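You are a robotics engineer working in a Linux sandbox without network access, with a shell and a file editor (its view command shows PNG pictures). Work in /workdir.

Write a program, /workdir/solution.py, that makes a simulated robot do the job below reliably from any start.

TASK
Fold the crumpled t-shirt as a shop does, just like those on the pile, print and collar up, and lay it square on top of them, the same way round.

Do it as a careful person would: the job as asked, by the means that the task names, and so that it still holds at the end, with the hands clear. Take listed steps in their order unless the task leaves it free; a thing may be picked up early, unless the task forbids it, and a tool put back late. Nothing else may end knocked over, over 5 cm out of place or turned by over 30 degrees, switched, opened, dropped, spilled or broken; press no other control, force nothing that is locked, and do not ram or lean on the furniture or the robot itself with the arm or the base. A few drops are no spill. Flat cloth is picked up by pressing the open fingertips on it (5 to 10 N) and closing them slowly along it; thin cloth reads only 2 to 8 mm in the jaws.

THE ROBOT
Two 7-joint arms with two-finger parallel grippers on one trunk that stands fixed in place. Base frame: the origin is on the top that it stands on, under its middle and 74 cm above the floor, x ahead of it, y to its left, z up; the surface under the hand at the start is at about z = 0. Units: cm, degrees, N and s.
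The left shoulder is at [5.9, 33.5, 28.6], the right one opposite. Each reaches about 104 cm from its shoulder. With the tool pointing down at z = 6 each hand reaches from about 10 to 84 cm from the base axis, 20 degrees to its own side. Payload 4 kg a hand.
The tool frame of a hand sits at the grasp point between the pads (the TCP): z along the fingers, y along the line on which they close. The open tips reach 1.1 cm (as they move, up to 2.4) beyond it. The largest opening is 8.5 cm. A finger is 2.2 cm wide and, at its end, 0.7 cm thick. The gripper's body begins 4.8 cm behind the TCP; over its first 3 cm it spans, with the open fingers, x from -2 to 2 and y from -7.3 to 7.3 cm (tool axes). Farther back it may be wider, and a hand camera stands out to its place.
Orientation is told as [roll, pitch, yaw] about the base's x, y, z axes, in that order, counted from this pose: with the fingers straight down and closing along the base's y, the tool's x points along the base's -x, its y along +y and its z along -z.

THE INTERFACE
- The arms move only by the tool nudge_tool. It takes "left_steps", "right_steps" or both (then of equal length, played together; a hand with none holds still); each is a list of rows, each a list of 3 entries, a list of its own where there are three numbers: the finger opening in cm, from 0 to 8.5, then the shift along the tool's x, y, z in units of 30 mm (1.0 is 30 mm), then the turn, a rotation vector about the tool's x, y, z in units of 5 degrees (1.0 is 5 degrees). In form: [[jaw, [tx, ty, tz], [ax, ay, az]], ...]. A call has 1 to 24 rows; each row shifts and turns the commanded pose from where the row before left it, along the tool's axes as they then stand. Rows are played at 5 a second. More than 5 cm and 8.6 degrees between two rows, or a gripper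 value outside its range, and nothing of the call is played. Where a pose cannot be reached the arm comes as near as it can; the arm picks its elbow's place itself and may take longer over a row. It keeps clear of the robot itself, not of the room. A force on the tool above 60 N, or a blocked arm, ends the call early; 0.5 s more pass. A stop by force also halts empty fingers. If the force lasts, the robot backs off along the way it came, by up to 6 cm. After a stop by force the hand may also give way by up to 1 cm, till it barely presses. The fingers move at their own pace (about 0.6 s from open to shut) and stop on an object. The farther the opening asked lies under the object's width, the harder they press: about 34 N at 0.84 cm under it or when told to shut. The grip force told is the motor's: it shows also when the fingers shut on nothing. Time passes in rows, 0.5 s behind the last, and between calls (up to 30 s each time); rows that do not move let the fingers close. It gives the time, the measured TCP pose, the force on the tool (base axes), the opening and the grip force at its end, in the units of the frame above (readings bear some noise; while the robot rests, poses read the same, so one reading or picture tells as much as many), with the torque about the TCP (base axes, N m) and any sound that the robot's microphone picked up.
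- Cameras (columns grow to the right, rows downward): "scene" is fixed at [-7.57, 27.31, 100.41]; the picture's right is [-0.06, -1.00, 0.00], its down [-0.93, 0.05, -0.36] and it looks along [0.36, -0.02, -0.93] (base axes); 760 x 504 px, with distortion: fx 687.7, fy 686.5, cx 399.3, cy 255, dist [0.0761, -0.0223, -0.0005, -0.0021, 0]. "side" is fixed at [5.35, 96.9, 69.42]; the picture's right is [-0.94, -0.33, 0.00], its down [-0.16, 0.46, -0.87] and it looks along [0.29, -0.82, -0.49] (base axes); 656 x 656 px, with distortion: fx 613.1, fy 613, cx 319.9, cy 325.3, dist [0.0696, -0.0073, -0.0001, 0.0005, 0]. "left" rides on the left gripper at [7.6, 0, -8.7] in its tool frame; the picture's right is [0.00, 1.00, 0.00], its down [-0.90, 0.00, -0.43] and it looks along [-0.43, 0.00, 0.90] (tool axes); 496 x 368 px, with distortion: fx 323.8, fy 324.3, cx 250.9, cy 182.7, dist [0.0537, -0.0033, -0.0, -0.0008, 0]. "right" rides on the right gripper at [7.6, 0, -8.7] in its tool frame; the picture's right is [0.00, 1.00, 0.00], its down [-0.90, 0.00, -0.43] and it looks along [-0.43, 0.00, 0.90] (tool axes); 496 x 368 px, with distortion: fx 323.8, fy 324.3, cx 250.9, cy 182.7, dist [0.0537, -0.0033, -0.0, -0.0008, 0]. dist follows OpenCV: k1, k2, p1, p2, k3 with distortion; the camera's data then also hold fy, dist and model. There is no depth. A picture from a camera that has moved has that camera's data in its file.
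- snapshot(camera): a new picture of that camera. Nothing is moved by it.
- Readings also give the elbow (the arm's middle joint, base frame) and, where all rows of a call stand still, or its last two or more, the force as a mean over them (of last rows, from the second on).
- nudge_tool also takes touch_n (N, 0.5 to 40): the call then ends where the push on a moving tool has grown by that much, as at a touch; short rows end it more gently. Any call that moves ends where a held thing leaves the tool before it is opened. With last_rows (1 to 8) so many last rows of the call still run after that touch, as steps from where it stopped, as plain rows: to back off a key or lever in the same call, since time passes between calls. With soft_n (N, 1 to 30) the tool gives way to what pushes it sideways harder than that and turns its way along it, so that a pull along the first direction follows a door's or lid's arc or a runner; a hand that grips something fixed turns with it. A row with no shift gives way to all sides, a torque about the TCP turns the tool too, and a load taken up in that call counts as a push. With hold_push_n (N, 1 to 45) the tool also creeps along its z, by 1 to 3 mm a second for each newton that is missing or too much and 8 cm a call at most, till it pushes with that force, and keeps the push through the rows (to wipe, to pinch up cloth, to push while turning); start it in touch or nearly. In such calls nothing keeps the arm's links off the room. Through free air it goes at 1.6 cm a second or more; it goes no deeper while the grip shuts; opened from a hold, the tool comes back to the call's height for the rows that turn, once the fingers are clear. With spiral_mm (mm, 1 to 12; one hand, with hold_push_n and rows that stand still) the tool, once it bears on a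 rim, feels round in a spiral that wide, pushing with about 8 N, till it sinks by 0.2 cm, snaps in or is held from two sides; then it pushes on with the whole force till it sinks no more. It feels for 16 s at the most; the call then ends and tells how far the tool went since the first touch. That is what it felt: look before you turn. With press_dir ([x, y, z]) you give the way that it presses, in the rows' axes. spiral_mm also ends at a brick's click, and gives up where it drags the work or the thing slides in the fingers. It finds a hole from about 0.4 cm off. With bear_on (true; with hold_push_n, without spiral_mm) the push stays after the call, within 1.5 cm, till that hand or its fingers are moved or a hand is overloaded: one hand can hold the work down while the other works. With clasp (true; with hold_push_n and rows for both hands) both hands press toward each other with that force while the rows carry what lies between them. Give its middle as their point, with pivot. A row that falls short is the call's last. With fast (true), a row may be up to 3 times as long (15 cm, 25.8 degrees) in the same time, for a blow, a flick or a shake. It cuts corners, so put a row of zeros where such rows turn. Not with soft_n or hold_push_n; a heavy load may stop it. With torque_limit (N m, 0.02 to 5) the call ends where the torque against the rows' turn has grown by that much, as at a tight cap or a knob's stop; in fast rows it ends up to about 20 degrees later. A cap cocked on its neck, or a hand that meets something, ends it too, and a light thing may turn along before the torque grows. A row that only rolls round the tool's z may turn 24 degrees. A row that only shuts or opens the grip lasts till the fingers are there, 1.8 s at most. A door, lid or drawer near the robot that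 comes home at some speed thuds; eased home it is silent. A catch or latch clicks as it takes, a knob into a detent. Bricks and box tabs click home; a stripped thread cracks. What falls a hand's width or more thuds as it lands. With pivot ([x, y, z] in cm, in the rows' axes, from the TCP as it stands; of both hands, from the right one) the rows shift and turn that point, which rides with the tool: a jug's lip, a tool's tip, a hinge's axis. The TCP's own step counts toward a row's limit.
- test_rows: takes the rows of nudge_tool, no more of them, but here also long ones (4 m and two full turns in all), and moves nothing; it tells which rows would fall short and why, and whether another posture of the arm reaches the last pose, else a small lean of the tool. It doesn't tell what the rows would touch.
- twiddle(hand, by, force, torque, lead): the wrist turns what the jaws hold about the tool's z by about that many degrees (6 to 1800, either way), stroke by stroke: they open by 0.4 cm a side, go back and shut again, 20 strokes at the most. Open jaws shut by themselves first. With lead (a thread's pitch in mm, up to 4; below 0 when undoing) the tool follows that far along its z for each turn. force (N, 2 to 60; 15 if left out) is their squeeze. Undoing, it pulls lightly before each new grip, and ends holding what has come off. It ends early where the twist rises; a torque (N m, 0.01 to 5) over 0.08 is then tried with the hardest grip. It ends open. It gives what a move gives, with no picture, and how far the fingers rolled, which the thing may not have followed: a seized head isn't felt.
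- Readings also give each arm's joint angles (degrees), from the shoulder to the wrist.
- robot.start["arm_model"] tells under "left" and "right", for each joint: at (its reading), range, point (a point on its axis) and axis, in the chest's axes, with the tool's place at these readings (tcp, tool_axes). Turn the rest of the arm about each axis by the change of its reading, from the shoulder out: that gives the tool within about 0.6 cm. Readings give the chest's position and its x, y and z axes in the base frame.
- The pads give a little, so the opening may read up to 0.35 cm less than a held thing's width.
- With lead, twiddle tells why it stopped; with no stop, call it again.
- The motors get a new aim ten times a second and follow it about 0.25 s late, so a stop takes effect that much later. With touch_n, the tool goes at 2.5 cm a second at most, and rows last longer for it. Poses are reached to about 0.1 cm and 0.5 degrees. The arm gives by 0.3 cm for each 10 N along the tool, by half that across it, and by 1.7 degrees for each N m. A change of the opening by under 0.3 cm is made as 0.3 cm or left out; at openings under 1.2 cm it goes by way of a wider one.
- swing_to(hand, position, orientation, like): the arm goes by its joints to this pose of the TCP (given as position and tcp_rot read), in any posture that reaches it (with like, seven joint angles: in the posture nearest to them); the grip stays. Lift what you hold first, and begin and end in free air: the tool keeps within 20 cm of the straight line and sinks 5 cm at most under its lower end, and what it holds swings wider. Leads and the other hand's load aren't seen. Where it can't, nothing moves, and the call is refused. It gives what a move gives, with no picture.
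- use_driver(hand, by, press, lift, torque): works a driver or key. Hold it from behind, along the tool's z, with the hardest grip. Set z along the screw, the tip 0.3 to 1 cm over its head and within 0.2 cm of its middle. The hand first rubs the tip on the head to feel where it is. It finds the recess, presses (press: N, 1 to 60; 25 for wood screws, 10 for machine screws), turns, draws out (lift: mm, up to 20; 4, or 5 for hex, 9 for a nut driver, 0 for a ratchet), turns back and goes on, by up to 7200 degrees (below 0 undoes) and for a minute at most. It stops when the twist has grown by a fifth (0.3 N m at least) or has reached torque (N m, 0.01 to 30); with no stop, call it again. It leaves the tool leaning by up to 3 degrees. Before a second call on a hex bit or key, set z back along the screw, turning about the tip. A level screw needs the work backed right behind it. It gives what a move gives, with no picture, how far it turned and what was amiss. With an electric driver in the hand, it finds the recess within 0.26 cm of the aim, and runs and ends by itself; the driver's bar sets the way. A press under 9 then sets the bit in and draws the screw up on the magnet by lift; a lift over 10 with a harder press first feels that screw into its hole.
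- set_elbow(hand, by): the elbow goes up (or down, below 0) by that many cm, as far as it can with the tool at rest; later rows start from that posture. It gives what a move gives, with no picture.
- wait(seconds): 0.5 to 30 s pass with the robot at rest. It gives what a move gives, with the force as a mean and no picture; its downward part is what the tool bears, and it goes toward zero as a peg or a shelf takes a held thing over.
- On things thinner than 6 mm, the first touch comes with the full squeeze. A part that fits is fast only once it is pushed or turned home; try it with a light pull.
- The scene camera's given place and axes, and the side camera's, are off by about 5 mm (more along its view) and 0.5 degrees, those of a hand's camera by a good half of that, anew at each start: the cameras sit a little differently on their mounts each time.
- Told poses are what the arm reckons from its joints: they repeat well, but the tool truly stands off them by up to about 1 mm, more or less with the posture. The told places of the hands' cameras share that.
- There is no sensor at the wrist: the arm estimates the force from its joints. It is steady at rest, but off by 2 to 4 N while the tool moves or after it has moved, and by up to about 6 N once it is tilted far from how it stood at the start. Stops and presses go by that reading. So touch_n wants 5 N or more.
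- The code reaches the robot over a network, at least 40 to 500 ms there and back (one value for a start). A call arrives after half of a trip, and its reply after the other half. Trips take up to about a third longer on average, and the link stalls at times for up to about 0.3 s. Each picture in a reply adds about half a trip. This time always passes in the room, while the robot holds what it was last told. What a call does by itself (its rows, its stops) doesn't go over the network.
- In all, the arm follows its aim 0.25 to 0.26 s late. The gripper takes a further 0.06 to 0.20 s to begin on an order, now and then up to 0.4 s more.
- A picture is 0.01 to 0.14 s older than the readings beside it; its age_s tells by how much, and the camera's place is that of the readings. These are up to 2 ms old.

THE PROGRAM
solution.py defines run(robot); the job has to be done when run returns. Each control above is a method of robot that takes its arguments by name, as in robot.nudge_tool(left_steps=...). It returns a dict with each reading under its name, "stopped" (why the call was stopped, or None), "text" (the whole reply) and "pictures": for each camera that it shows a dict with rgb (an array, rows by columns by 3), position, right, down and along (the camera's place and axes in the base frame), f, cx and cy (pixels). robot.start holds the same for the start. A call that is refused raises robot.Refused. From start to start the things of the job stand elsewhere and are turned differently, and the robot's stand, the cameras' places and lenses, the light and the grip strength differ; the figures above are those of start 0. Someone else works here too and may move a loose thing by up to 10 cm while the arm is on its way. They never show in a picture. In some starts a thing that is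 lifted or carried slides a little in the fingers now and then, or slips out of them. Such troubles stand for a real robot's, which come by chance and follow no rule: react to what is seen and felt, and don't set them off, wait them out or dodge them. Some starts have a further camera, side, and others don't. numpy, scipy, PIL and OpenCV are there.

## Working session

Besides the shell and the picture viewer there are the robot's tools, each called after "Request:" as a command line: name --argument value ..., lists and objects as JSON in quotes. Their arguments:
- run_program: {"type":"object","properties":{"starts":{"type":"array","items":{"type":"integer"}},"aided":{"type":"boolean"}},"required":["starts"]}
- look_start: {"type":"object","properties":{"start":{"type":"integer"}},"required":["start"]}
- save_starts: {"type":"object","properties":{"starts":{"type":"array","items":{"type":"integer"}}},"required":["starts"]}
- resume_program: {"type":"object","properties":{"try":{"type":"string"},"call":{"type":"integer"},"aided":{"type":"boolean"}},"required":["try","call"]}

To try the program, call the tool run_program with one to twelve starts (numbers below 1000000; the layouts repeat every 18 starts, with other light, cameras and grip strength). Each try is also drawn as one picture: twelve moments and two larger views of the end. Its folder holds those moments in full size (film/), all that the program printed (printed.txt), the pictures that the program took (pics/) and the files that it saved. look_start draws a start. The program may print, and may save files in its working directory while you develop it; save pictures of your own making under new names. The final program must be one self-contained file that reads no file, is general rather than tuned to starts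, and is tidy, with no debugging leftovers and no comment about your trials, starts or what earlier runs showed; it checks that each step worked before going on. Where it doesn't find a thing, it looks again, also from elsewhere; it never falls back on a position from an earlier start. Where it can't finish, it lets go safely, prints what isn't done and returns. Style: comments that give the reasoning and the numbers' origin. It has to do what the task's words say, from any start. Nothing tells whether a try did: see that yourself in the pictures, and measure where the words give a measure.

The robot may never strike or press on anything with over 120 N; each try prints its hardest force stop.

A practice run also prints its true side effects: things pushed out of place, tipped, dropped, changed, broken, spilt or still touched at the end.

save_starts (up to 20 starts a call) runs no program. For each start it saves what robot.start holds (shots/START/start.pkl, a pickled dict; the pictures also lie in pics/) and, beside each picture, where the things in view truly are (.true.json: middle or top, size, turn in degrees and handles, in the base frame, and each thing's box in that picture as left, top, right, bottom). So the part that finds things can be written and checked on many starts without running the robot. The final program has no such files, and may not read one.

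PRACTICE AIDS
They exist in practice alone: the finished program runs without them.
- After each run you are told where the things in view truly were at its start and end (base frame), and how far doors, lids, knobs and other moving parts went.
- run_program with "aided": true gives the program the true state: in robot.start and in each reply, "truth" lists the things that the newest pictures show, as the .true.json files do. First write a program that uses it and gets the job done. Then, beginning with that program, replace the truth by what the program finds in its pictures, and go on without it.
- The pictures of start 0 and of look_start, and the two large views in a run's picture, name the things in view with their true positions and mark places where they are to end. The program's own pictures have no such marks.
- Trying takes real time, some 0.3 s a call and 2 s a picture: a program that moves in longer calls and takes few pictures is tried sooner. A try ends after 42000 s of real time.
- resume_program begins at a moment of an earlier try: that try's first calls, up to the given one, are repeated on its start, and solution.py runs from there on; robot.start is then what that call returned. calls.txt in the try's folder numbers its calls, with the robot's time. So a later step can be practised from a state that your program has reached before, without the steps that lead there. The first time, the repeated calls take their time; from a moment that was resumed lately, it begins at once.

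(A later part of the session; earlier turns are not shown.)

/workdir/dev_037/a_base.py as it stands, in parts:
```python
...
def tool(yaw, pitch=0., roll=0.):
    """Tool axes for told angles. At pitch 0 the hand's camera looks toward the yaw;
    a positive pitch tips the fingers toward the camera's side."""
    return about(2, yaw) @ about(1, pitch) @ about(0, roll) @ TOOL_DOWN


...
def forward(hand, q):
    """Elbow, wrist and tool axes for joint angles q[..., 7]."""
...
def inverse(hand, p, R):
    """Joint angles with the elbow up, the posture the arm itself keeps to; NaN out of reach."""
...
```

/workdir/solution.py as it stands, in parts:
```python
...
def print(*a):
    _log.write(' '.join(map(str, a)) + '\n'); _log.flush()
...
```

```bash
cd /workdir; cat dev/d_arms.py; sed -n 1,110p dev/g_cloth.py; sed -n 225,250p runs/037_start140/calls.txt | cut -c1-260
```

```text
# ---------------------------------------------------------------- moving the arms

class Arms:
    """The robot's calls in base-frame terms."""

    def __init__(self, robot, room):
        self.robot, self.room, self.state = robot, room, robot.start
        self.jaw = {h: 8.5 for h in HANDS}

    def pose(self, hand):
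        roll, pitch, yaw = self.state[hand + '_tcp_rot']
        return np.array(self.state[hand + '_position'], float), tool(yaw, pitch, roll)

    def tip(self, hand):
        p, R = self.pose(hand)
        return p + TIP * R[:, 2]

    def stance(self, hand):
        """The tool's yaw and lean, as `leaned` takes them."""
        R = self.pose(hand)[1]
        lean = unit(-R[:2, 2]) * np.degrees(np.arccos(min(1, -R[2, 2])))
        return told_angles((leaned(0, lean) @ TOOL_DOWN).T @ R)[2], lean

    def joints(self, hand):
        return np.array(self.state[hand + '_joint angles'], float)

    def drift(self, hand):
        """How far the elbow is from its place above the line from shoulder to wrist."""
        planned = inverse(hand, *self.pose(hand))
        return np.nan_to_num(np.linalg.norm(forward(hand, planned)[0] - forward(hand, self.joints(hand))[0]))

    def gap(self, hand):
        return self.state[hand + '_finger_gap']

    def mark(self, name, cam):
        return dict(cam, rgb=balanced(cam['rgb']), hidden=hidden_by_robot(cam, name, {h: self.joints(h) for h in HANDS}))

    def picture(self, name):
        return self.mark(name, self.robot.snapshot(camera=name)['pictures'][name])

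    def _send(self, rows, **options):
        self.state = self.robot.nudge_tool(**{h + '_steps': r for h, r in rows.items()}, **options)

    def play(self, paths, stride=4.8, **options):
        """Run the hands through lists of poses; True if they arrived. A row that falls short ends its call,
        so the rest is sent again from there, without the pose that was out of reach."""
        goals = list(zip(*paths.values()))
        while goals:
            here = {h: self.pose(h) for h in paths}
            rows, leg_of_row = {h: [] for h in paths}, []
            for leg, goal in enumerate(goals):
                steps = {h: (p - here[h][0], turn_between(here[h][1], R)) for h, (p, R) in zip(paths, goal)}
                n = max(1 + int(max(np.linalg.norm(d) / stride, np.linalg.norm(w) / 8.3)) for d, w in steps.values())
                for (h, (d, w)), pose in zip(steps.items(), goal):
                    for i in range(n):
                        R = here[h][1] @ Rotation.from_rotvec(w * i / n, degrees=True).as_matrix()
                        rows[h].append([float(self.jaw[h]), (R.T @ d / n / 3).tolist(), (w / n / 5).tolist()])
                    here[h] = pose
                leg_of_row += [leg] * n
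            self._send({h: r[:24] for h, r in rows.items()}, **options)
            if self.state['stopped']:
                return False
            short = re.search(r'as far as the arm can: row (\d+)', self.state['text'])
            if short:
                goals = goals[leg_of_row[int(short[1]) - 1] + 1:]
            else:
                goals = goals[leg_of_row[24]:] if len(leg_of_row) > 24 else []
        return all(np.linalg.norm(self.pose(h)[0] - path[-1][0]) < 3 for h, path in paths.items())

    def must_play(self, paths, **options):
        """Like play, but only the cloth's slipping out may end the move early."""
        if not self.play(paths, **options) and 'left the tool' not in (self.state['stopped'] or ''):
            raise Trouble('an arm did not get along its way: %s' % (self.state['stopped'] or 'out of reach'))

    def work_jaws(self, openings, **options):
        self._send({h: [[float(w), [0, 0, 0], [0, 0, 0]] for w in ws] for h, ws in openings.items()}, **options)
        self.jaw.update({h: ws[-1] for h, ws in openings.items()})

    def settle(self, hand):
        """Brings a drifted elbow back. The tool strays by about 1.5 cm during a swing that moves it by 10."""
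        (p, R), drift = self.pose(hand), self.drift(hand)
        for q in np.linspace(self.joints(hand), inverse(hand, p, R), 1 + round(drift / 10 + 0.4))[1:]:
            try:
                self.state = self.robot.swing_to(hand=hand, position=p.tolist(), orientation=told_angles(R).tolist(),
                                                 like=q.tolist())
            except self.robot.Refused:
                return

    def _swing(self, hand, goal):
        """By the joints, in pieces whose bow stays well within the 20 cm that swing_to allows."""
        start = self.joints(hand)
        pieces = 1 + int(abs(goal - start)[0] * 0.011)
        for q in np.linspace(start, goal, pieces + 1)[1:]:
            _, wrist, R = forward(hand, q)
            p = wrist + WRIST_TO_TCP * R[:, 2]
            try:
                self.state = self.robot.swing_to(hand=hand, position=p.tolist(), orientation=told_angles(R).tolist(),
                                                 like=q.tolist())
            except self.robot.Refused:
                _, wrists, axes = forward(hand, np.linspace(self.joints(hand), q, 12)[1:])
                self.play({hand: list(zip(wrists + WRIST_TO_TCP * axes[..., 2], axes))})
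            if np.linalg.norm(self.pose(hand)[0] - p) > 2:
                raise Trouble('the %s arm did not get to where it was sent' % hand)

    def find_ways(self, goals, making_way=True):
        """Moves [(hand, waypoints)] that bring the arms to these postures, one making way if need be."""
        orders = [[(h, goals[h]) for h in order] for order in itertools.permutations(goals)]
        for h in HANDS if making_way else ():
            passing = np.vstack([arm_balls(OTHER[h], q) for q in
                                 np.linspace(self.joints(OTHER[h]), goals.get(OTHER[h], self.joints(OTHER[h])), 4)])
            orders.append([(h, parking(self.room, h, passing))] + [(k, goals[k]) for k in (OTHER[h], h) if k in goals])
        for order in orders:
            now, moves = {h: self.joints(h) for h in HANDS}, []
            for hand, goal in order:
                way = route(self.room, hand, now[hand], goal, arm_balls(OTHER[hand], now[OTHER[hand]]))
                if way is None or slack(self.room, hand, goal, arm_balls(OTHER[hand], now[OTHER[hand]])) < -0.5:
                    break
                moves.append((hand, way))
                now[hand] = goal
            else:
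                return moves
        return None

    def travel(self, goals, making_way=True):
        moves = self.find_ways(goals, making_way)
        if moves is None:
            raise Trouble('no free way for the arms')
        for hand, way in moves:
            for q in way:
                if abs(q - self.joints(hand)).max() > 3:
                    self._swing(hand, q)

    def try_travel(self, goals, making_way=True):
        with contextlib.suppress(Trouble):
            self.travel(goals, making_way)
            return True
        return False


# ---------------------------------------------------------------- handling cloth

CLOSE_ROWS = [1, 1, 1, .75, .5, .25, 0]  # three rows for the press to build up, then the slow closing


def pinch(arms, carry, opening):
    """Brings the hands to the start of their tracks and pinches the cloth there; True if all hold some."""
    arms.travel(carry.approach)
    arms.jaw.update({h: opening for h in carry.hands})
    # Aimed just over the cloth; the press itself finds it.
    arms.must_play({h: [(p + 3 * UP, R), (p, R)] for h, [(p, R)] in carry.paths(0, 1).items()})
    arms.work_jaws({h: [opening * part for part in CLOSE_ROWS] for h in carry.hands}, hold_push_n=7)
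    weak = [h for h in holding(arms, carry.hands) if arms.state[h + '_finger_force'] < 12]
    if weak:
        arms.work_jaws({h: [0.35, 0] for h in weak})
    return holding(arms, carry.hands) == carry.hands


def holding(arms, hands):
    """Empty jaws read 0; the thinnest pinch of this cloth reads 1.5 mm."""
    return [h for h in hands if arms.gap(h) > 0.09]


def let_go(arms, hands, away=(0, 0), opening=2.4):
    """Opens a little, so that the fingers do not shove the cloth, and draws them up and away."""
    arms.work_jaws({h: [opening] for h in hands})
    paths = {}
    for h in hands:
        p, R = arms.pose(h)
        back = -2 * R[:, 2] + at(away, 0)
        paths[h] = [(p + back, R), (p + back + max(4, APPROACH + TIP - 2 - p[2]) * UP, R)]
    arms.play(paths)


def carry_out(arms, carry, toward, opening):
    """Pinches, follows the tracks and lets go; True if the cloth was held all the way."""
    held = pinch(arms, carry, opening)
    if held:
        arms.must_play(carry.paths(1), stride=3)
        held = holding(arms, carry.hands) == carry.hands
    let_go(arms, carry.hands, held * heading(toward))
    return held


def lower(arms, hand):
    """Brings one hand down with the shirt, well inside the table; True if it got there."""
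    room, tip, (yaw, lean) = arms.room, arms.tip(hand), arms.stance(hand)
    places = Chart(tip[:2], 40, 0.25).cells().reshape(-1, 2)
    cost = np.maximum(16 - np.min(room.elbow_room(places), 0), 0) + np.linalg.norm(places - tip[:2], axis=1) / 12
    for place in places[np.argsort(cost + room.ease.low(hand, places))[:40:4]]:
        over = at(place, max(tip[2], 20))
        tips = np.vstack([np.linspace(tip, over, 4), np.linspace(over, at(place, 5), 5)[1:]])
        carry = Carry(room, [Track(hand, Way(tips), np.full(len(tips), yaw), lean)], held=True)
        if carry.slack > 0 and arms.try_travel(carry.rest, making_way=False):
            return arms.play(carry.paths(1))
    return False


def set_down(arms, hand):
    """After a slip: the hand that still holds the shirt puts it down alone. If the arm cannot get on from
    its posture, it first swings to a drawn-in one over the table, so that nothing falls to the floor."""
    room = arms.room
    arms.settle(hand)
    if not lower(arms, hand):
        inside = np.min(room.elbow_room(forward(hand, room.waiting[hand])[1][:, :2]), 0)
        if any(arms.try_travel({hand: q}) for q in room.waiting[hand][np.argsort(-inside)[:12]]):
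            lower(arms, hand)
    let_go(arms, [hand])


def unwind(arms, hand):
    """Raises an arm whose elbow has drifted far, and brings that back; few ways lead on from such a posture."""
    if arms.drift(hand) > 15:
        p, R = arms.pose(hand)
        arms.play({hand: [(at(p, max(p[2], 24)), R)]})
        arms.settle(hand)


def free_hands(arms):
    """After a mishap: puts down what is held and lifts the hands off the table.
    Returns the points where to look for the shirt, if a hand had shut on it."""
    shut = [h for h in HANDS if arms.jaw[h] == 0]
    aloft = [h for h in holding(arms, shut) if arms.tip(h)[2] > 7][:1]
    others = [h for h in HANDS if h not in aloft and (h in shut or arms.tip(h)[2] < APPROACH - 2)]
    if others:
        let_go(arms, others)
    for hand in HANDS:
        if hand not in aloft:
            unwind(arms, hand)
    for hand in aloft:
        set_down(arms, hand)
    return patch(np.mean([arms.tip(h)[:2] for h in aloft or shut], 0), 24) if shut else None


class Ease:
    """Maps of how far a hand must lean to work at a place: on the table, and at the height of a hanging shirt."""

    def __init__(self, room):
        self.chart, self.maps = Chart((10, 0), 96, 0.25), {}
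        cells = self.chart.cells()
        near = room.elbow_room(cells)[1] > -16
        for hand, z in itertools.product(HANDS, (1, 42)):
            xy = cells[near]
            out, cost = unit(xy - SHOULDER[hand][:2]), np.full(len(xy), 20.)
            for lean, side in itertools.product((0, -15, 15, -30, 30, -45, 45), (60, 180, 300)):
                R = leaned(bearing(out.T) + side, out * lean)
                room_left = slack(room, hand, joints_for(hand, np.c_[xy, np.full(len(xy), z)], R))
                cost = np.minimum(cost, (lean / (25 if z < 9 else 45)) ** 2 + np.maximum(2 - room_left, 0) ** 2)
225 731.6 s swing_to
226 731.8 s snapshot
227 740.3 s swing_to
228 743.7 s swing_to
229 753.7 s swing_to
230 755.0 s nudge_tool
231 762.8 s nudge_tool
232 765.1 s nudge_tool
233 771.2 s nudge_tool
234 772.3 s nudge_tool
235 773.4 s nudge_tool
236 778.8 s swing_to
237 779.7 s nudge_tool
238 780.6 s nudge_tool
239 781.5 s nudge_tool
240 782.4 s nudge_tool
241 783.3 s nudge_tool
242 784.2 s nudge_tool
243 785.1 s nudge_tool
244 786.4 s nudge_tool
245 787.5 s nudge_tool
246 791.8 s swing_to
247 795.3 s swing_to
248 797.0 s nudge_tool
249 797.1 s snapshot
250 800.2 s swing_to
```

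Request:
resume_program --try "037_start140" --call 233 --aided true

```text
start 140: the program ran to its end; ended at 803 s after 21 calls; force stops 0; side effects: none; picture: runs/038_start140/film.png
truly, at the start (base frame, cm): teal t-shirt middle [11.9, 15.0, 2.6], its own corners (two of the hem, then the upper outer ends) [[10.0, 15.4, 0.1], [14.2, 10.2, 0.1], [16.8, 6.9, 0.5], [4.3, 21.4, 0.1]], the middle of its top edge [13.5, 3.6, 0.1], 24% lying open
truly, at the end (base frame, cm): teal t-shirt middle [18.5, 11.8, 2.9], its own corners (two of the hem, then the upper outer ends) [[13.2, 10.5, 1.0], [32.1, 13.4, -2.9], [19.1, 11.7, 0.1], [12.4, 15.4, 5.2]], the middle of its top edge [9.7, 15.8, 3.5], 20% lying open; folded teal t-shirt middle [0.9, 52.1, 5.2], turned 74.0 degrees; folded teal t-shirt middle [1.2, 52.5, 3.1], turned 75.0 degrees; folded teal t-shirt middle [0.8, 53.0, 1.0], turned 72.0 degrees
```

```bash
cd /workdir; ls runs/038_start140; cat runs/038_start140/printed.txt | cut -c1-900 | head -120; cat runs/038_start140/log.txt | cut -c1-700 | head -80; tail -25 runs/038_start140/calls.txt
```

```text
calls.txt
cam020.pkl
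film
film.png
log.txt
pics
printed.txt
solution.py
t: 771.2
left_position: [38.61, 3.48, 35.17]
left_tcp_rot: [0.0, 0.3, 21.2]
left_force: [0.9, -1.7, -1.1]
left_ft_torque: [0.19, 0.11, -0.02]
left_finger_gap: 0.43
left_finger_force: 43.4
left_joint angles: [175.3, -37.4, 94.7, 78.7, 37.2, 96.1, 84.0]
left_elbow: [31.11, 33.81, 62.43]
left hand out of reach, approached as far as the arm can: row 24 (row 24: joint 1 at its end (1 is at the shoulder); short by 0.8 cm and 1.0 degrees)
right_position: [33.53, -27.82, 35.8]
right_tcp_rot: [-3.2, -8.8, -70.0]
right_force: [0.0, 0.4, 0.4]
right_ft_torque: [0.08, -0.02, 0.0]
right_finger_gap: 0.27
right_finger_force: 44.1
right_joint angles: [61.4, -4.4, 38.3, 101.2, 11.4, 86.1, 85.3]
right_elbow: [5.2, -35.78, 70.59]
left joints allow a turn about the tool's z of: [90.0, -260.0]
right joints allow a turn about the tool's z of: [260.0, -90.0]
chest position: [0.0, 0.01, 28.58]
chest axes: [[1.0, 0.0, 0.0], [0.0, 1.0, 0.0], [0.0, 0.0, 1.0]]
   #1 snapshot {'camera': 'left'} t=None real=4424 
   #2 snapshot {'camera': 'right'} t=None real=4429 
   #3 wait {'seconds': 0.5} t=773.0 real=4448 
   #4 nudge_tool {'right_steps': 1} t=776.2 real=4495 
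        right [33.54, -27.81, 35.79] [-3.2, -8.7, -70.0] F [0.0, 0.4, 0.9] gap 2.4 0.0 q [61, -4, 38, 101, 11, 86, 85]
        truth [[37.1, 18.3, 8.3], [46.0, 17.3, -8.0], [36.7, 25.4, -2.4], [40.2, 4.9, 32.2]] [42.5, 10.1, 16.2] 0.17 34.6
   #5 nudge_tool {'right_steps': 2} t=777.3 real=4506 
        right [33.51, -27.44, 41.82] [-3.0, -8.7, -70.0] F [0.2, -0.6, 0.4] gap 2.4 0.1 q [61, -5, 37, 90, 11, 97, 86]
        truth [[33.3, 10.2, 4.8], [43.3, 4.6, -11.8], [35.5, 14.1, -7.7], [40.2, 4.9, 32.2]] [43.7, 7.1, 15.2] 0.13 34.6
   REFUSED swing_to it found no way there; nothing moved
   #6 swing_to {'hand': 'right', 'like': [-10.0, -10.0, 0.0, 100.0, 0.0, 90.0, 0.0]} t=782.8 real=4558 
        right [29.72, -37.15, 39.08] [0.0, -0.1, 170.2] F [0.7, -0.1, 0.0] gap 2.4 0.1 q [-8, -10, 2, 100, 0, 90, 0]
   #7 nudge_tool {'left_steps': 14} t=783.6 real=4568 
      !! left hand out of reach, approached as far as the arm can: row 1 (row 1: joint 1 at its end (1 is at the shoulder); short by 4.5 cm and 0.0 degrees)
        left [38.49, 3.26, 35.3] [-0.1, 0.3, 21.2] F [0.6, -0.8, -0.9] gap 0.43 43.8 q [176, -37, 95, 78, 37, 96, 84]
        truth [[33.3, 6.7, 4.1], [40.4, -2.3, -11.9], [35.9, 8.9, -8.7], [40.1, 4.7, 32.3]] [43.9, 5.7, 15.1] 0.12 34.7
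   #8 nudge_tool {'left_steps': 14} t=784.5 real=4576 
      !! left hand out of reach, approached as far as the arm can: row 1 (row 1: joint 1 at its end (1 is at the shoulder); short by 4.5 cm and 0.0 degrees)
        left [38.35, 3.11, 35.29] [-0.5, 0.0, 21.3] F [1.2, -0.4, 0.0] gap 0.43 43.6 q [176, -37, 94, 79, 37, 96, 83]
        truth [[33.4, 6.5, 4.0], [40.2, -2.5, -11.9], [36.0, 8.7, -8.8], [40.0, 4.5, 32.3]] [43.9, 5.4, 15.1] 0.12 34.7
   #9 nudge_tool {'left_steps': 14} t=785.4 real=4585 
      !! left hand out of reach, approached as far as the arm can: row 1 (row 1: joint 1 at its end (1 is at the shoulder); short by 4.3 cm and 0.0 degrees)
        left [38.07, 2.94, 35.4] [-0.7, 0.4, 21.5] F [2.2, -0.2, -0.9] gap 0.43 43.5 q [176, -35, 97, 79, 35, 94, 85]
        truth [[33.0, 6.3, 4.2], [39.9, -2.9, -11.8], [35.5, 8.6, -8.7], [39.7, 4.3, 32.4]] [43.6, 5.3, 15.2] 0.12 34.8
   #10 nudge_tool {'left_steps': 12} t=786.3 real=4593 
      !! left hand out of reach, approached as far as the arm can: row 1 (row 1: joint 1 at its end (1 is at the shoulder); short by 4.4 cm and 0.0 degrees)
        left [37.83, 2.7, 35.35] [-1.1, 0.1, 21.7] F [2.4, -0.2, -1.5] gap 0.43 43.2 q [176, -35, 97, 80, 35, 93, 84]
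        truth [[32.8, 6.1, 4.1], [39.8, -3.2, -11.8], [35.4, 8.3, -8.7], [39.5, 4.1, 32.3]] [43.4, 5.0, 15.1] 0.12 34.7
   #11 nudge_tool {'left_steps': 11} t=787.3 real=4603 
      !! left hand out of reach, approached as far as the arm can: row 1 (row 1: joint 1 at its end (1 is at the shoulder); short by 3.6 cm and 0.0 degrees)
        left [37.25, 2.35, 34.95] [-1.4, 0.5, 21.8] F [3.0, 0.8, -1.5] gap 0.43 43.3 q [175, -39, 90, 81, 39, 95, 79]
        truth [[32.4, 5.6, 3.7], [39.4, -3.7, -12.1], [35.2, 8.2, -9.1], [38.9, 3.7, 31.9]] [42.8, 4.6, 14.8] 0.12 34.3
   #12 nudge_tool {'left_steps': 10} t=788.2 real=4613 
      !! left hand out of reach, approached as far as the arm can: row 1 (row 1: joint 1 at its end (1 is at the shoulder); short by 3.9 cm and 0.0 degrees)
        left [37.08, 2.25, 34.7] [-1.8, 0.2, 21.9] F [1.6, 0.8, -1.7] gap 0.43 44.2 q [175, -39, 90, 82, 39, 94, 78]
        truth [[32.4, 5.5, 3.4], [39.3, -3.7, -12.4], [35.2, 7.9, -9.3], [38.7, 3.6, 31.7]] [42.7, 4.5, 14.6] 0.12 34.1
   #13 nudge_tool {'left_steps': 8} t=789.1 real=4622 
      !! left hand out of reach, approached as far as the arm can: row 1 (row 1: joint 1 at its end (1 is at the shoulder); short by 4.3 cm and 1.0 degrees)
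        left [36.89, 1.98, 34.4] [-1.8, 0.2, 22.0] F [0.7, -0.2, -0.9] gap 0.43 43.6 q [176, -38, 91, 82, 38, 93, 78]
        truth [[32.2, 5.3, 3.1], [39.2, -3.9, -12.7], [35.1, 7.9, -9.6], [38.5, 3.3, 31.4]] [42.6, 4.2, 14.3] 0.12 33.8
   #14 swing_to {'hand': 'left', 'like': [118.0, -24.0, 46.0, 91.0, 19.0, 92.0, 39.0]} t=792.8 real=4656 
        left [27.86, 13.17, 45.37] [-9.9, 9.5, 70.4] F [-0.2, -0.4, -0.9] gap 0.43 43.4 q [113, -24, 45, 92, 18, 91, 42]
   #15 swing_to {'hand': 'left', 'like': [60.0, -10.0, 0.0, 100.0, 0.0, 90.0, 0.0]} t=796.0 real=4686 
        left [17.98, 12.12, 38.98] [-0.3, 0.1, 119.8] F [-0.1, 1.7, -0.4] gap 0.43 44.4 q [58, -10, -1, 100, 0, 90, 0]
   #16 swing_to {'hand': 'right', 'like': [0.0, -10.0, 0.0, 100.0, 0.0, 90.0, 0.0]} t=797.4 real=4700 
        right [30.1, -32.98, 39.08] [0.1, -0.1, 179.9] F [-0.2, 0.5, 0.3] gap 2.4 0.0 q [0, -10, 0, 100, 0, 90, 0]
   #17 nudge_tool {'left_steps': 11} t=800.3 real=4731 
        left [16.15, 13.78, 7.28] [3.4, -12.4, 119.8] F [1.2, -0.6, 1.9] gap 0.43 44.2 q [52, 25, -7, 135, 0, 33, 1]
        truth [[13.2, 10.5, 1.0], [32.1, 13.4, -2.9], [19.1, 11.7, 0.1], [14.0, 15.5, 4.9]] [9.8, 15.9, 3.4] 0.2 8.9
   #18 nudge_tool {'left_steps': 1} t=801.6 real=4748 
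        left [16.16, 13.78, 7.33] [3.4, -12.4, 119.8] F [1.1, -1.0, 0.9] gap 2.35 0.1 q [52, 25, -7, 135, 0, 33, 1]
        truth [[13.2, 10.5, 1.0], [32.1, 13.4, -2.9], [19.1, 11.7, 0.1], [13.1, 15.1, 5.2]] [9.8, 15.9, 3.5] 0.2 9.3
   #19 nudge_tool {'left_steps': 2} t=802.8 real=4759 
        left [16.56, 13.43, 13.3] [3.6, -12.3, 119.6] F [1.4, 0.6, 1.3] gap 2.35 0.0 q [50, 15, -8, 130, -1, 47, 3]
        truth [[13.2, 10.5, 1.1], [32.1, 13.4, -2.9], [19.1, 11.7, 0.1], [12.5, 15.5, 5.3]] [9.7, 15.9, 3.5] 0.2 9.6
[16.19289004 13.78385148  0.        ]
   #20 snapshot {'camera': 'scene'} t=None real=4761 
[{'name': 'teal t-shirt', 'centre': [18.5, 11.8, 2.9], 'corners': [[29.2, 4.0, 1.0], [32.9, 13.8, -2.2], [10.2, 18.5, 1.1], [10.7, 9.3, 0.6]], 'top_z': 9.6, 'own_corners': [[13.2, 10.5, 1.1], [32.1, 13.4, -2.9], [19.1, 11.7, 0.1], [12.5, 15.4, 5.2]], 'lies_open': 0.2, 'neck': [9.7, 15.9, 3.5]}, {'name': 'folded teal t-shirt', 'centre': [0.9, 52.1, 5.2], 'size': [18.9, 22.9, 2.1], 'yaw': 74.0, 'tilt': 0, 'foot_top_z': [4.2, 6.2]}, {'name': 'folded teal t-shirt', 'centre': [1.2, 52.5, 3.1], 'size': [18.9, 22.9, 2.1], 'yaw': 75.0, 'tilt': 0, 'foot_top_z': [1.8, 4.3]}, {'name': 'folded teal t-shirt', 'centre': [0.8, 53.0, 1.0], 'size': [18.9, 22.9, 2.1], 'yaw': 72.0, 'tilt': 0, 'foot_top_z': [-0
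229 753.7 s swing_to
230 755.0 s nudge_tool
231 762.8 s nudge_tool
232 765.1 s nudge_tool
233 771.2 s nudge_tool
234 771.4 s snapshot
235 771.7 s snapshot
236 773.0 s wait
237 776.2 s nudge_tool
238 777.3 s nudge_tool
239 782.8 s swing_to
240 783.6 s nudge_tool
241 784.5 s nudge_tool
242 785.4 s nudge_tool
243 786.3 s nudge_tool
244 787.3 s nudge_tool
245 788.2 s nudge_tool
246 789.1 s nudge_tool
247 792.8 s swing_to
248 796.0 s swing_to
249 797.4 s swing_to
250 800.3 s nudge_tool
251 801.6 s nudge_tool
252 802.8 s nudge_tool
253 803.0 s snapshot
```

View /workdir/runs/038_start140/film.png

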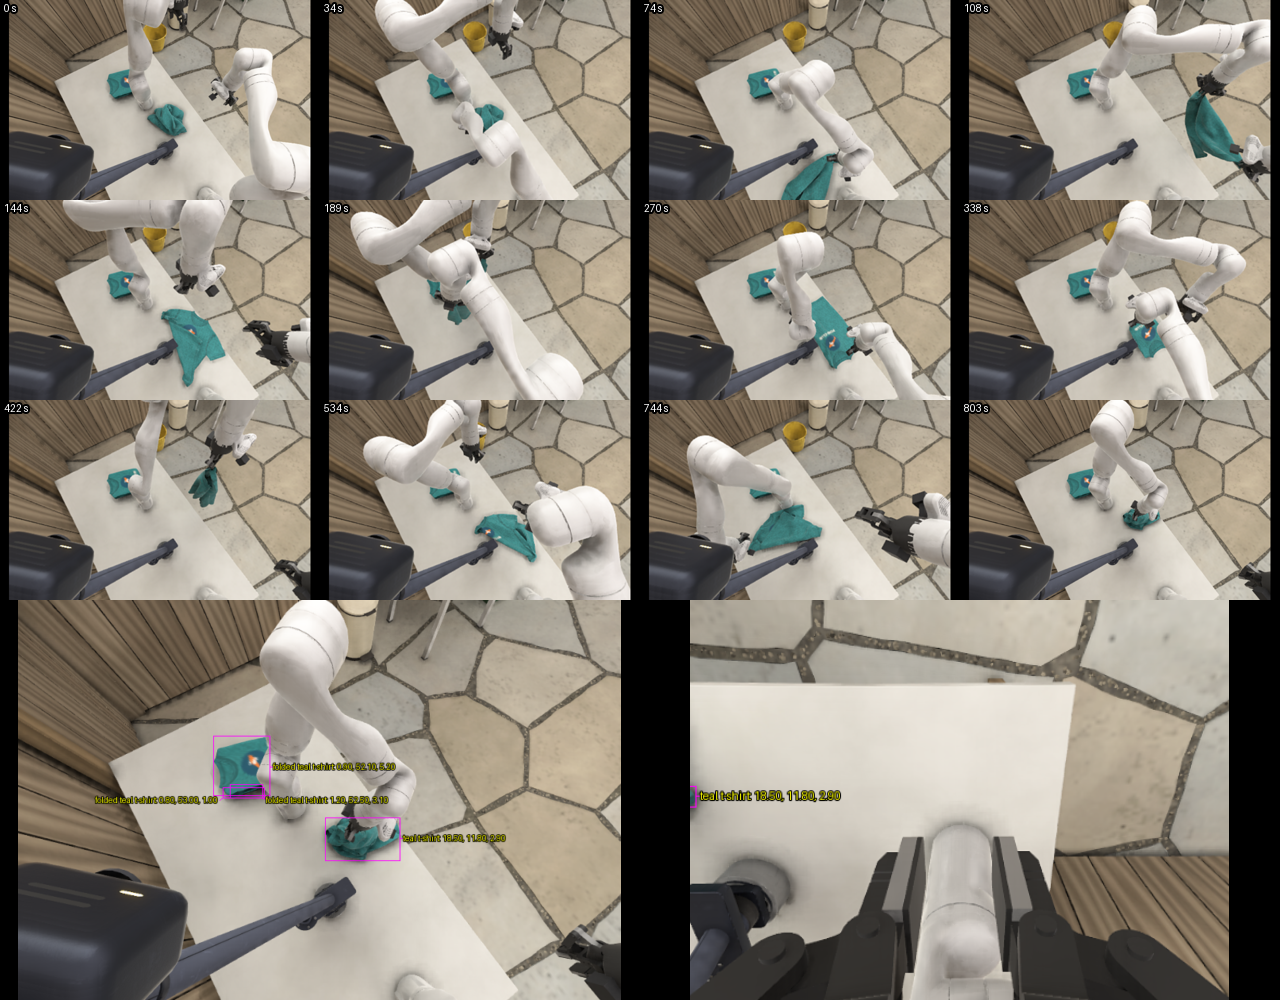

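```bash
cd /workdir
cat > /tmp/t.py <<'E'
import sys; sys.path.insert(0,'/workdir')
from solution import *
q=np.array([175.3, -37.4, 94.7, 78.7, 37.2, 96.1, 84.0])
p=np.array([38.61, 3.48, 35.17]); R=tool(21.2,0.3,0)
pl=inverse('left',p,R); print(pl, forward('left',pl)[0], forward('left',q)[0])
E
python3 /tmp/t.py; sed -n 1,295p dev/a_base.py
```

```text
"""Folds a crumpled t-shirt like those on the pile, and lays it square on top of them.

Every round looks at the shirt from above and takes the one step that its state calls for:
  1. Spread: lift it by its corners till it hangs, and draw it out over the table, till it lies open, print up.
  2. Fold: one side under, then the other, then the lower half, so that print and collar stay on top.
  3. Deliver: slide it to the pile's collar side and draw it on to the pile by its fold.
The next look is the check of each step. What has slipped, been moved or turned out badly is simply found
in some earlier state and taken up from there; a shirt that lies badly on the pile is taken off again.

Lengths are in cm and angles in degrees, in the robot's base frame.
"""
import collections
import contextlib
import itertools
import re

import cv2
import numpy as np
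from scipy import ndimage
from scipy.optimize import minimize
from scipy.sparse.csgraph import dijkstra
from scipy.spatial import cKDTree
from scipy.spatial.transform import Rotation

HANDS = ('left', 'right')
OTHER = {'left': 'right', 'right': 'left'}
SIDES = (-1, 1)
UP = np.array([0., 0., 1.])


class Trouble(Exception):
    """A step could not be planned, or did not go as planned."""


# ---------------------------------------------------------------- geometry

def unit(v):
    v = np.asarray(v, float)
    return v / np.maximum(np.linalg.norm(v, axis=-1, keepdims=True), 1e-9)


def heading(deg):
    return np.array([np.cos(np.radians(deg)), np.sin(np.radians(deg))])


def bearing(v):
    return np.degrees(np.arctan2(v[1], v[0]))


def wrap(deg):
    return (deg + 180) % 360 - 180


def turn2(deg):
    c, s = heading(deg)
    return np.array([[c, -s], [s, c]])


def at(xy, z):
    return np.array([xy[0], xy[1], z], float)


def facing(pair, inside):
    """The bearing that the edge through two points faces, away from the point `inside`."""
    out = bearing(pair[1] - pair[0]) + 90
    return out + 180 * ((inside - np.mean(pair, 0)) @ heading(out) > 0)


class Frame:
    """Axes on the table whose y points to a shirt's collar; `outline` is the shirt's, in these axes."""
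    COLLAR = np.array([(0, 0), (2.5, 0), (4, .45), (5.2, 1.4), (7, .1)])  # half of its outline, seen from above
    outline = None

    def __init__(self, origin, collar):
        self.origin, self.collar, self.axes = origin, collar, turn2(collar - 90)

    def world(self, xy):
        return self.origin + np.asarray(xy, float) @ self.axes.T

    def local(self, xy):
        return (xy - self.origin) @ self.axes

    def side_at(self, side, y):
        """How far out the cloth reaches on this side (1 or -1) at this y."""
        near = self.outline[abs(self.outline[:, 1] - y) < 1]
        return (side * near[:, 0]).max() if len(near) else 0.

    def end_at(self, end, x):
        """The y that the cloth reaches at this x, toward the collar (1) or the hem (-1)."""
        near = self.outline[abs(self.outline[:, 0] - x) < 1]
        return end * (end * near[:, 1]).max() if len(near) else -20.

    def neck_at(self, otherwise):
        """The x of the neck's middle, to about 0.4 cm, if the collar's two peaks show in the outline."""
        xs, across = np.arange(-10, 10.1, 0.25), np.arange(-6.5, 6.6, 0.25)
        top = [self.outline[abs(self.outline[:, 0] - x) < 0.2, 1].max(initial=-20) for x in xs]
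        form = np.interp(abs(across), *self.COLLAR.T)
        misfit, x = min((np.polyfit(across, np.interp(x + across, xs, top) - form, 1, full=True)[1][0], x)
                        for x in np.arange(-3, 3.1, 0.1))
        return x if misfit / len(across) < 0.38 ** 2 else otherwise


def about(axis, deg):
    """Rotation matrices about base axis 0, 1 or 2; deg may be an array."""
    a = np.radians(np.asarray(deg, float))
    i, j = (axis + 1) % 3, (axis + 2) % 3
    R = np.zeros(a.shape + (3, 3))
    R[..., axis, axis] = 1
    R[..., i, i] = R[..., j, j] = np.cos(a)
    R[..., j, i] = np.sin(a)
    R[..., i, j] = -np.sin(a)
    return R


TOOL_DOWN = np.diag([-1., 1., -1.])


def tool(yaw, pitch=0., roll=0.):
    """Tool axes for told angles. At pitch 0 the hand's camera looks toward the yaw;
    a positive pitch tips the fingers toward the camera's side."""
    return about(2, yaw) @ about(1, pitch) @ about(0, roll) @ TOOL_DOWN


def told_angles(R):
    return Rotation.from_matrix(R @ TOOL_DOWN).as_euler('xyz', degrees=True)


def turn_between(A, B):
    return Rotation.from_matrix(A.T @ B).as_rotvec(degrees=True)


# ---------------------------------------------------------------- cameras

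def project(cam, points):
    """Pixels of base-frame points; far outside the picture for what the lens cannot see."""
    d = np.asarray(points, float) - cam['position']
    depth = d @ cam['along']
    x, y = (d @ cam[k] / np.maximum(depth, 1e-3) for k in ('right', 'down'))
    k1, k2, p1, p2, k3 = cam.get('dist', np.zeros(5))
    r2 = np.minimum(x * x + y * y, 2.0)
    gain = 1 + r2 * (k1 + r2 * (k2 + r2 * k3))
    u = x * gain + 2 * p1 * x * y + p2 * (r2 + 2 * x * x)
    v = y * gain + 2 * p2 * x * y + p1 * (r2 + 2 * y * y)
    pixel = np.stack([cam['cx'] + cam['f'] * u, cam['cy'] + cam.get('fy', cam['f']) * v], -1)
    return np.where(((depth < 1) | (r2 >= 2.0))[..., None], -1e4, pixel)


class Chart:
    """A square map of a level plane; its columns run along `angle`, its rows 90 degrees on."""

    def __init__(self, centre, half, scale, angle=0.):
        self.centre, self.scale, self.axes = np.asarray(centre, float), scale, turn2(angle)
        self.n = int(2 * half * scale)

    def world(self, pixels):
        return self.centre + (np.asarray(pixels) - (self.n - 1) / 2) / self.scale @ self.axes.T

    def pixel(self, xy):
        return (np.asarray(xy) - self.centre) @ self.axes * self.scale + (self.n - 1) / 2

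    def cells(self):
        return self.world(np.stack(np.meshgrid(np.arange(self.n), np.arange(self.n)), -1))

    def warp(self, cam, z, *images):
        xy = self.cells()
        uv = project(cam, np.dstack([xy, np.full(xy.shape[:2], z)])).astype(np.float32)
        return [cv2.remap(np.asarray(im, np.float32), uv[..., 0], uv[..., 1], cv2.INTER_LINEAR) for im in images]

    def fill(self, polygon):
        out = np.zeros((self.n, self.n), np.uint8)
        cv2.fillPoly(out, [np.round(self.pixel(polygon) * 16).astype(np.int32)], 1, shift=4)
        return out > 0

    def read(self, image, xy):
        p = self.pixel(xy)
        return ndimage.map_coordinates(np.asarray(image, np.float32), [p[..., 1], p[..., 0]], order=1, mode='nearest')


def disc(radius):
    r = max(1, int(round(radius)))
    return cv2.getStructuringElement(cv2.MORPH_ELLIPSE, (2 * r + 1, 2 * r + 1))


def grow(mask, radius):
    return cv2.dilate(mask.astype(np.uint8), disc(radius)) > 0


def shrink(mask, radius):
    return cv2.erode(mask.astype(np.uint8), disc(radius)) > 0


# ---------------------------------------------------------------- the robot's body

# Link lengths as read off robot.start['arm_model']; its side offsets (under 1 cm) are left to the margins.
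SHOULDER = {'left': np.array([6., 33., 28.6]), 'right': np.array([6., -33., 28.6])}
MIRROR = {'left': 1, 'right': -1}
UPPER_ARM, FOREARM, WRIST_TO_TCP = 42.1, 31.4, 31.0
JOINT_LIMIT = np.array([175, 126, 175, 145, 175, 117, 175])
LENS = np.array([7.6, 0., -8.7])
LENS_PITCH = 25.5  # the pitch at which a hand's camera looks straight down
# Balls (x, y, z, radius) that cover the hand, in tool axes: fingers, knuckles, body, camera, wrist module.
HAND_BALLS = np.array([[0, 2, -1, 2.2], [0, -2, -1, 2.2], [0, 4, -6, 3.4], [0, -4, -6, 3.4], [0, 0, -11, 4.8],
                       [8, 0, -9.5, 2.8], [0, 0, -16, 4.6], [5.5, 2.5, -16, 3], [5.5, -2.5, -16, 3],
                       [0, 0, -21, 4.6], [0, 0, -26, 4.8], [0, 0, -31, 6]])
FEET = np.array([(6, 33, 5), (6, -33, 5), (0, 0, 5.5), (-6, 0, 4)])  # x, y and radius of what stands on the table
# Balls that cover the camera mast between the arms, as triangulated from the fixed cameras.
MAST = np.array([[1.5, 0, 5, 6], [-6, 0, 7, 6], [-12, 0, 78, 9]]
                + [[0.5 - 0.22 * z, 0, z, 3] for z in range(12, 76, 4)])


def forward(hand, q):
    """Elbow, wrist and tool axes for joint angles q[..., 7]."""
    q, s = np.asarray(q, float), MIRROR[hand]
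    R = about(2, -s * q[..., 0]) @ about(1, q[..., 1])
    elbow = SHOULDER[hand] + UPPER_ARM * R[..., 2]
    R = R @ about(2, s * q[..., 2]) @ about(1, q[..., 3])
    wrist = elbow + FOREARM * R[..., 2]
    return elbow, wrist, R @ about(2, s * q[..., 4]) @ about(1, q[..., 5]) @ about(2, s * q[..., 6] + 180)


def inverse(hand, p, R):
    """Joint angles with the elbow up, the posture the arm itself keeps to; NaN out of reach."""
    s = MIRROR[hand]
    w = p - WRIST_TO_TCP * R[..., 2] - SHOULDER[hand]
    azimuth = np.degrees(np.arctan2(w[..., 1], w[..., 0]))
    span = np.linalg.norm(w, axis=-1)
    with np.errstate(invalid='ignore'):
        bend = np.arccos((span ** 2 - UPPER_ARM ** 2 - FOREARM ** 2) / (2 * UPPER_ARM * FOREARM))
    lean = np.arccos(w[..., 2] / span) - np.arctan2(FOREARM * np.sin(bend), UPPER_ARM + FOREARM * np.cos(bend))
    W = np.swapaxes(about(2, azimuth) @ about(1, np.degrees(lean + bend)), -1, -2) @ R
    wrist = np.degrees([np.arctan2(W[..., 1, 2], W[..., 0, 2]), np.arccos(np.clip(W[..., 2, 2], -1, 1)),
                        np.arctan2(-W[..., 2, 1], W[..., 2, 0])])
    return np.stack([-s * azimuth, np.degrees(lean), 0 * span, np.degrees(bend),
                     s * wrist[0], wrist[1], s * wrist[2]], -1)


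def drifted(hand, planned):
    """The postures in which the arm really goes through the poses of these: it changes its joints as little as
    it can, so the elbow lags behind the hand's swing by up to 25 cm."""
    q, taken = planned[0], [planned[0]]
    for a, b in zip(planned, planned[1:]):
        for goal in a + np.outer((0.33, 0.67, 1, 1), b - a):
            _, wrist, R = forward(hand, np.vstack([goal, q, q + 0.01 * np.eye(7)]))
            place = np.c_[wrist, WRIST_TO_TCP * R.reshape(-1, 9)]
            q = q + np.linalg.lstsq((place[2:] - place[1]).T / 0.01, place[0] - place[1], rcond=0.01)[0]
        taken.append(q)
    return np.array(taken)


def arm_balls(hand, q):
    """Balls [..., n, 4] that cover the moving links; the hand's come last."""
    elbow, wrist, R = forward(hand, q)
    shoulder = np.broadcast_to(SHOULDER[hand], elbow.shape)
    links = [shoulder + t * (elbow - shoulder) for t in np.linspace(0.16, 1, 7)]
    links += [elbow + t * (wrist - elbow) for t in (0.2, 0.4, 0.6, 0.8)]
    tcp = wrist + WRIST_TO_TCP * R[..., 2]
    centres = np.concatenate([np.stack(links, -2), tcp[..., None, :] + HAND_BALLS[:, :3] @ np.swapaxes(R, -1, -2)], -2)
    radii = np.r_[6, 5.2, 5, 5, 5, 5.5, 7, 5.5, 5, 5, 5, HAND_BALLS[:, 3]]
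    return np.concatenate([centres, np.broadcast_to(radii[:, None], centres.shape[:-1] + (1,))], -1)


def column_balls(hand):
    return np.array([[*SHOULDER[hand][:2], z, r] for z, r in ((3, 5), (9, 5), (15, 5), (21, 5.5), (28, 7))])


def gap_between(a, b):
    """The narrowest gap between two sets of balls."""
    d = np.linalg.norm(a[..., :, None, :3] - b[..., None, :, :3], axis=-1) - a[..., :, None, 3] - b[..., None, :, 3]
    return d.min((-1, -2))


def hidden_by_robot(cam, name, joints):
    """The pixels of a picture that the robot covers."""
    h, w = cam['rgb'].shape[:2]
    mask = np.zeros((h, w), np.uint8)
    balls = [MAST] + [column_balls(k) for k in HANDS]
    for k in HANDS:
        arm = arm_balls(k, joints[k])
        balls.append(arm[:-len(HAND_BALLS)] if k == name else arm)
    balls = np.vstack(balls)
    shell = unit([d for d in itertools.product((-1, 0, 1), repeat=3) if any(d)])
    for outline in project(cam, balls[:, None, :3] + shell * (balls[:, None, 3:] + 1.5)):
        outline = outline[outline[:, 0] > -5e3]
        if len(outline) > 2:
            cv2.fillConvexPoly(mask, cv2.convexHull(outline.astype(np.int32)), 1)
    if name in HANDS:
        # The hand's own open fingers: blocks from 4 cm out, and from just beyond their tips back.
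        for side in (-1, 1):
            block = np.array(list(itertools.product((-1.25, 1.3), (4.05 * side, 5.5 * side), (1.3, -4.5)))) - LENS
            view = dict(cam, position=np.zeros(3), right=np.array([0, 1., 0]),
                        down=np.array([-.902, 0, -.431]), along=np.array([-.431, 0, .902]))
            border = w / 2 + side * w * 0.6
            outline = np.vstack([project(view, block), [[border, h * 0.9], [border, h * 1.2]]])
            cv2.fillConvexPoly(mask, cv2.convexHull(outline.astype(np.int32)), 1)
    return mask > 0
```

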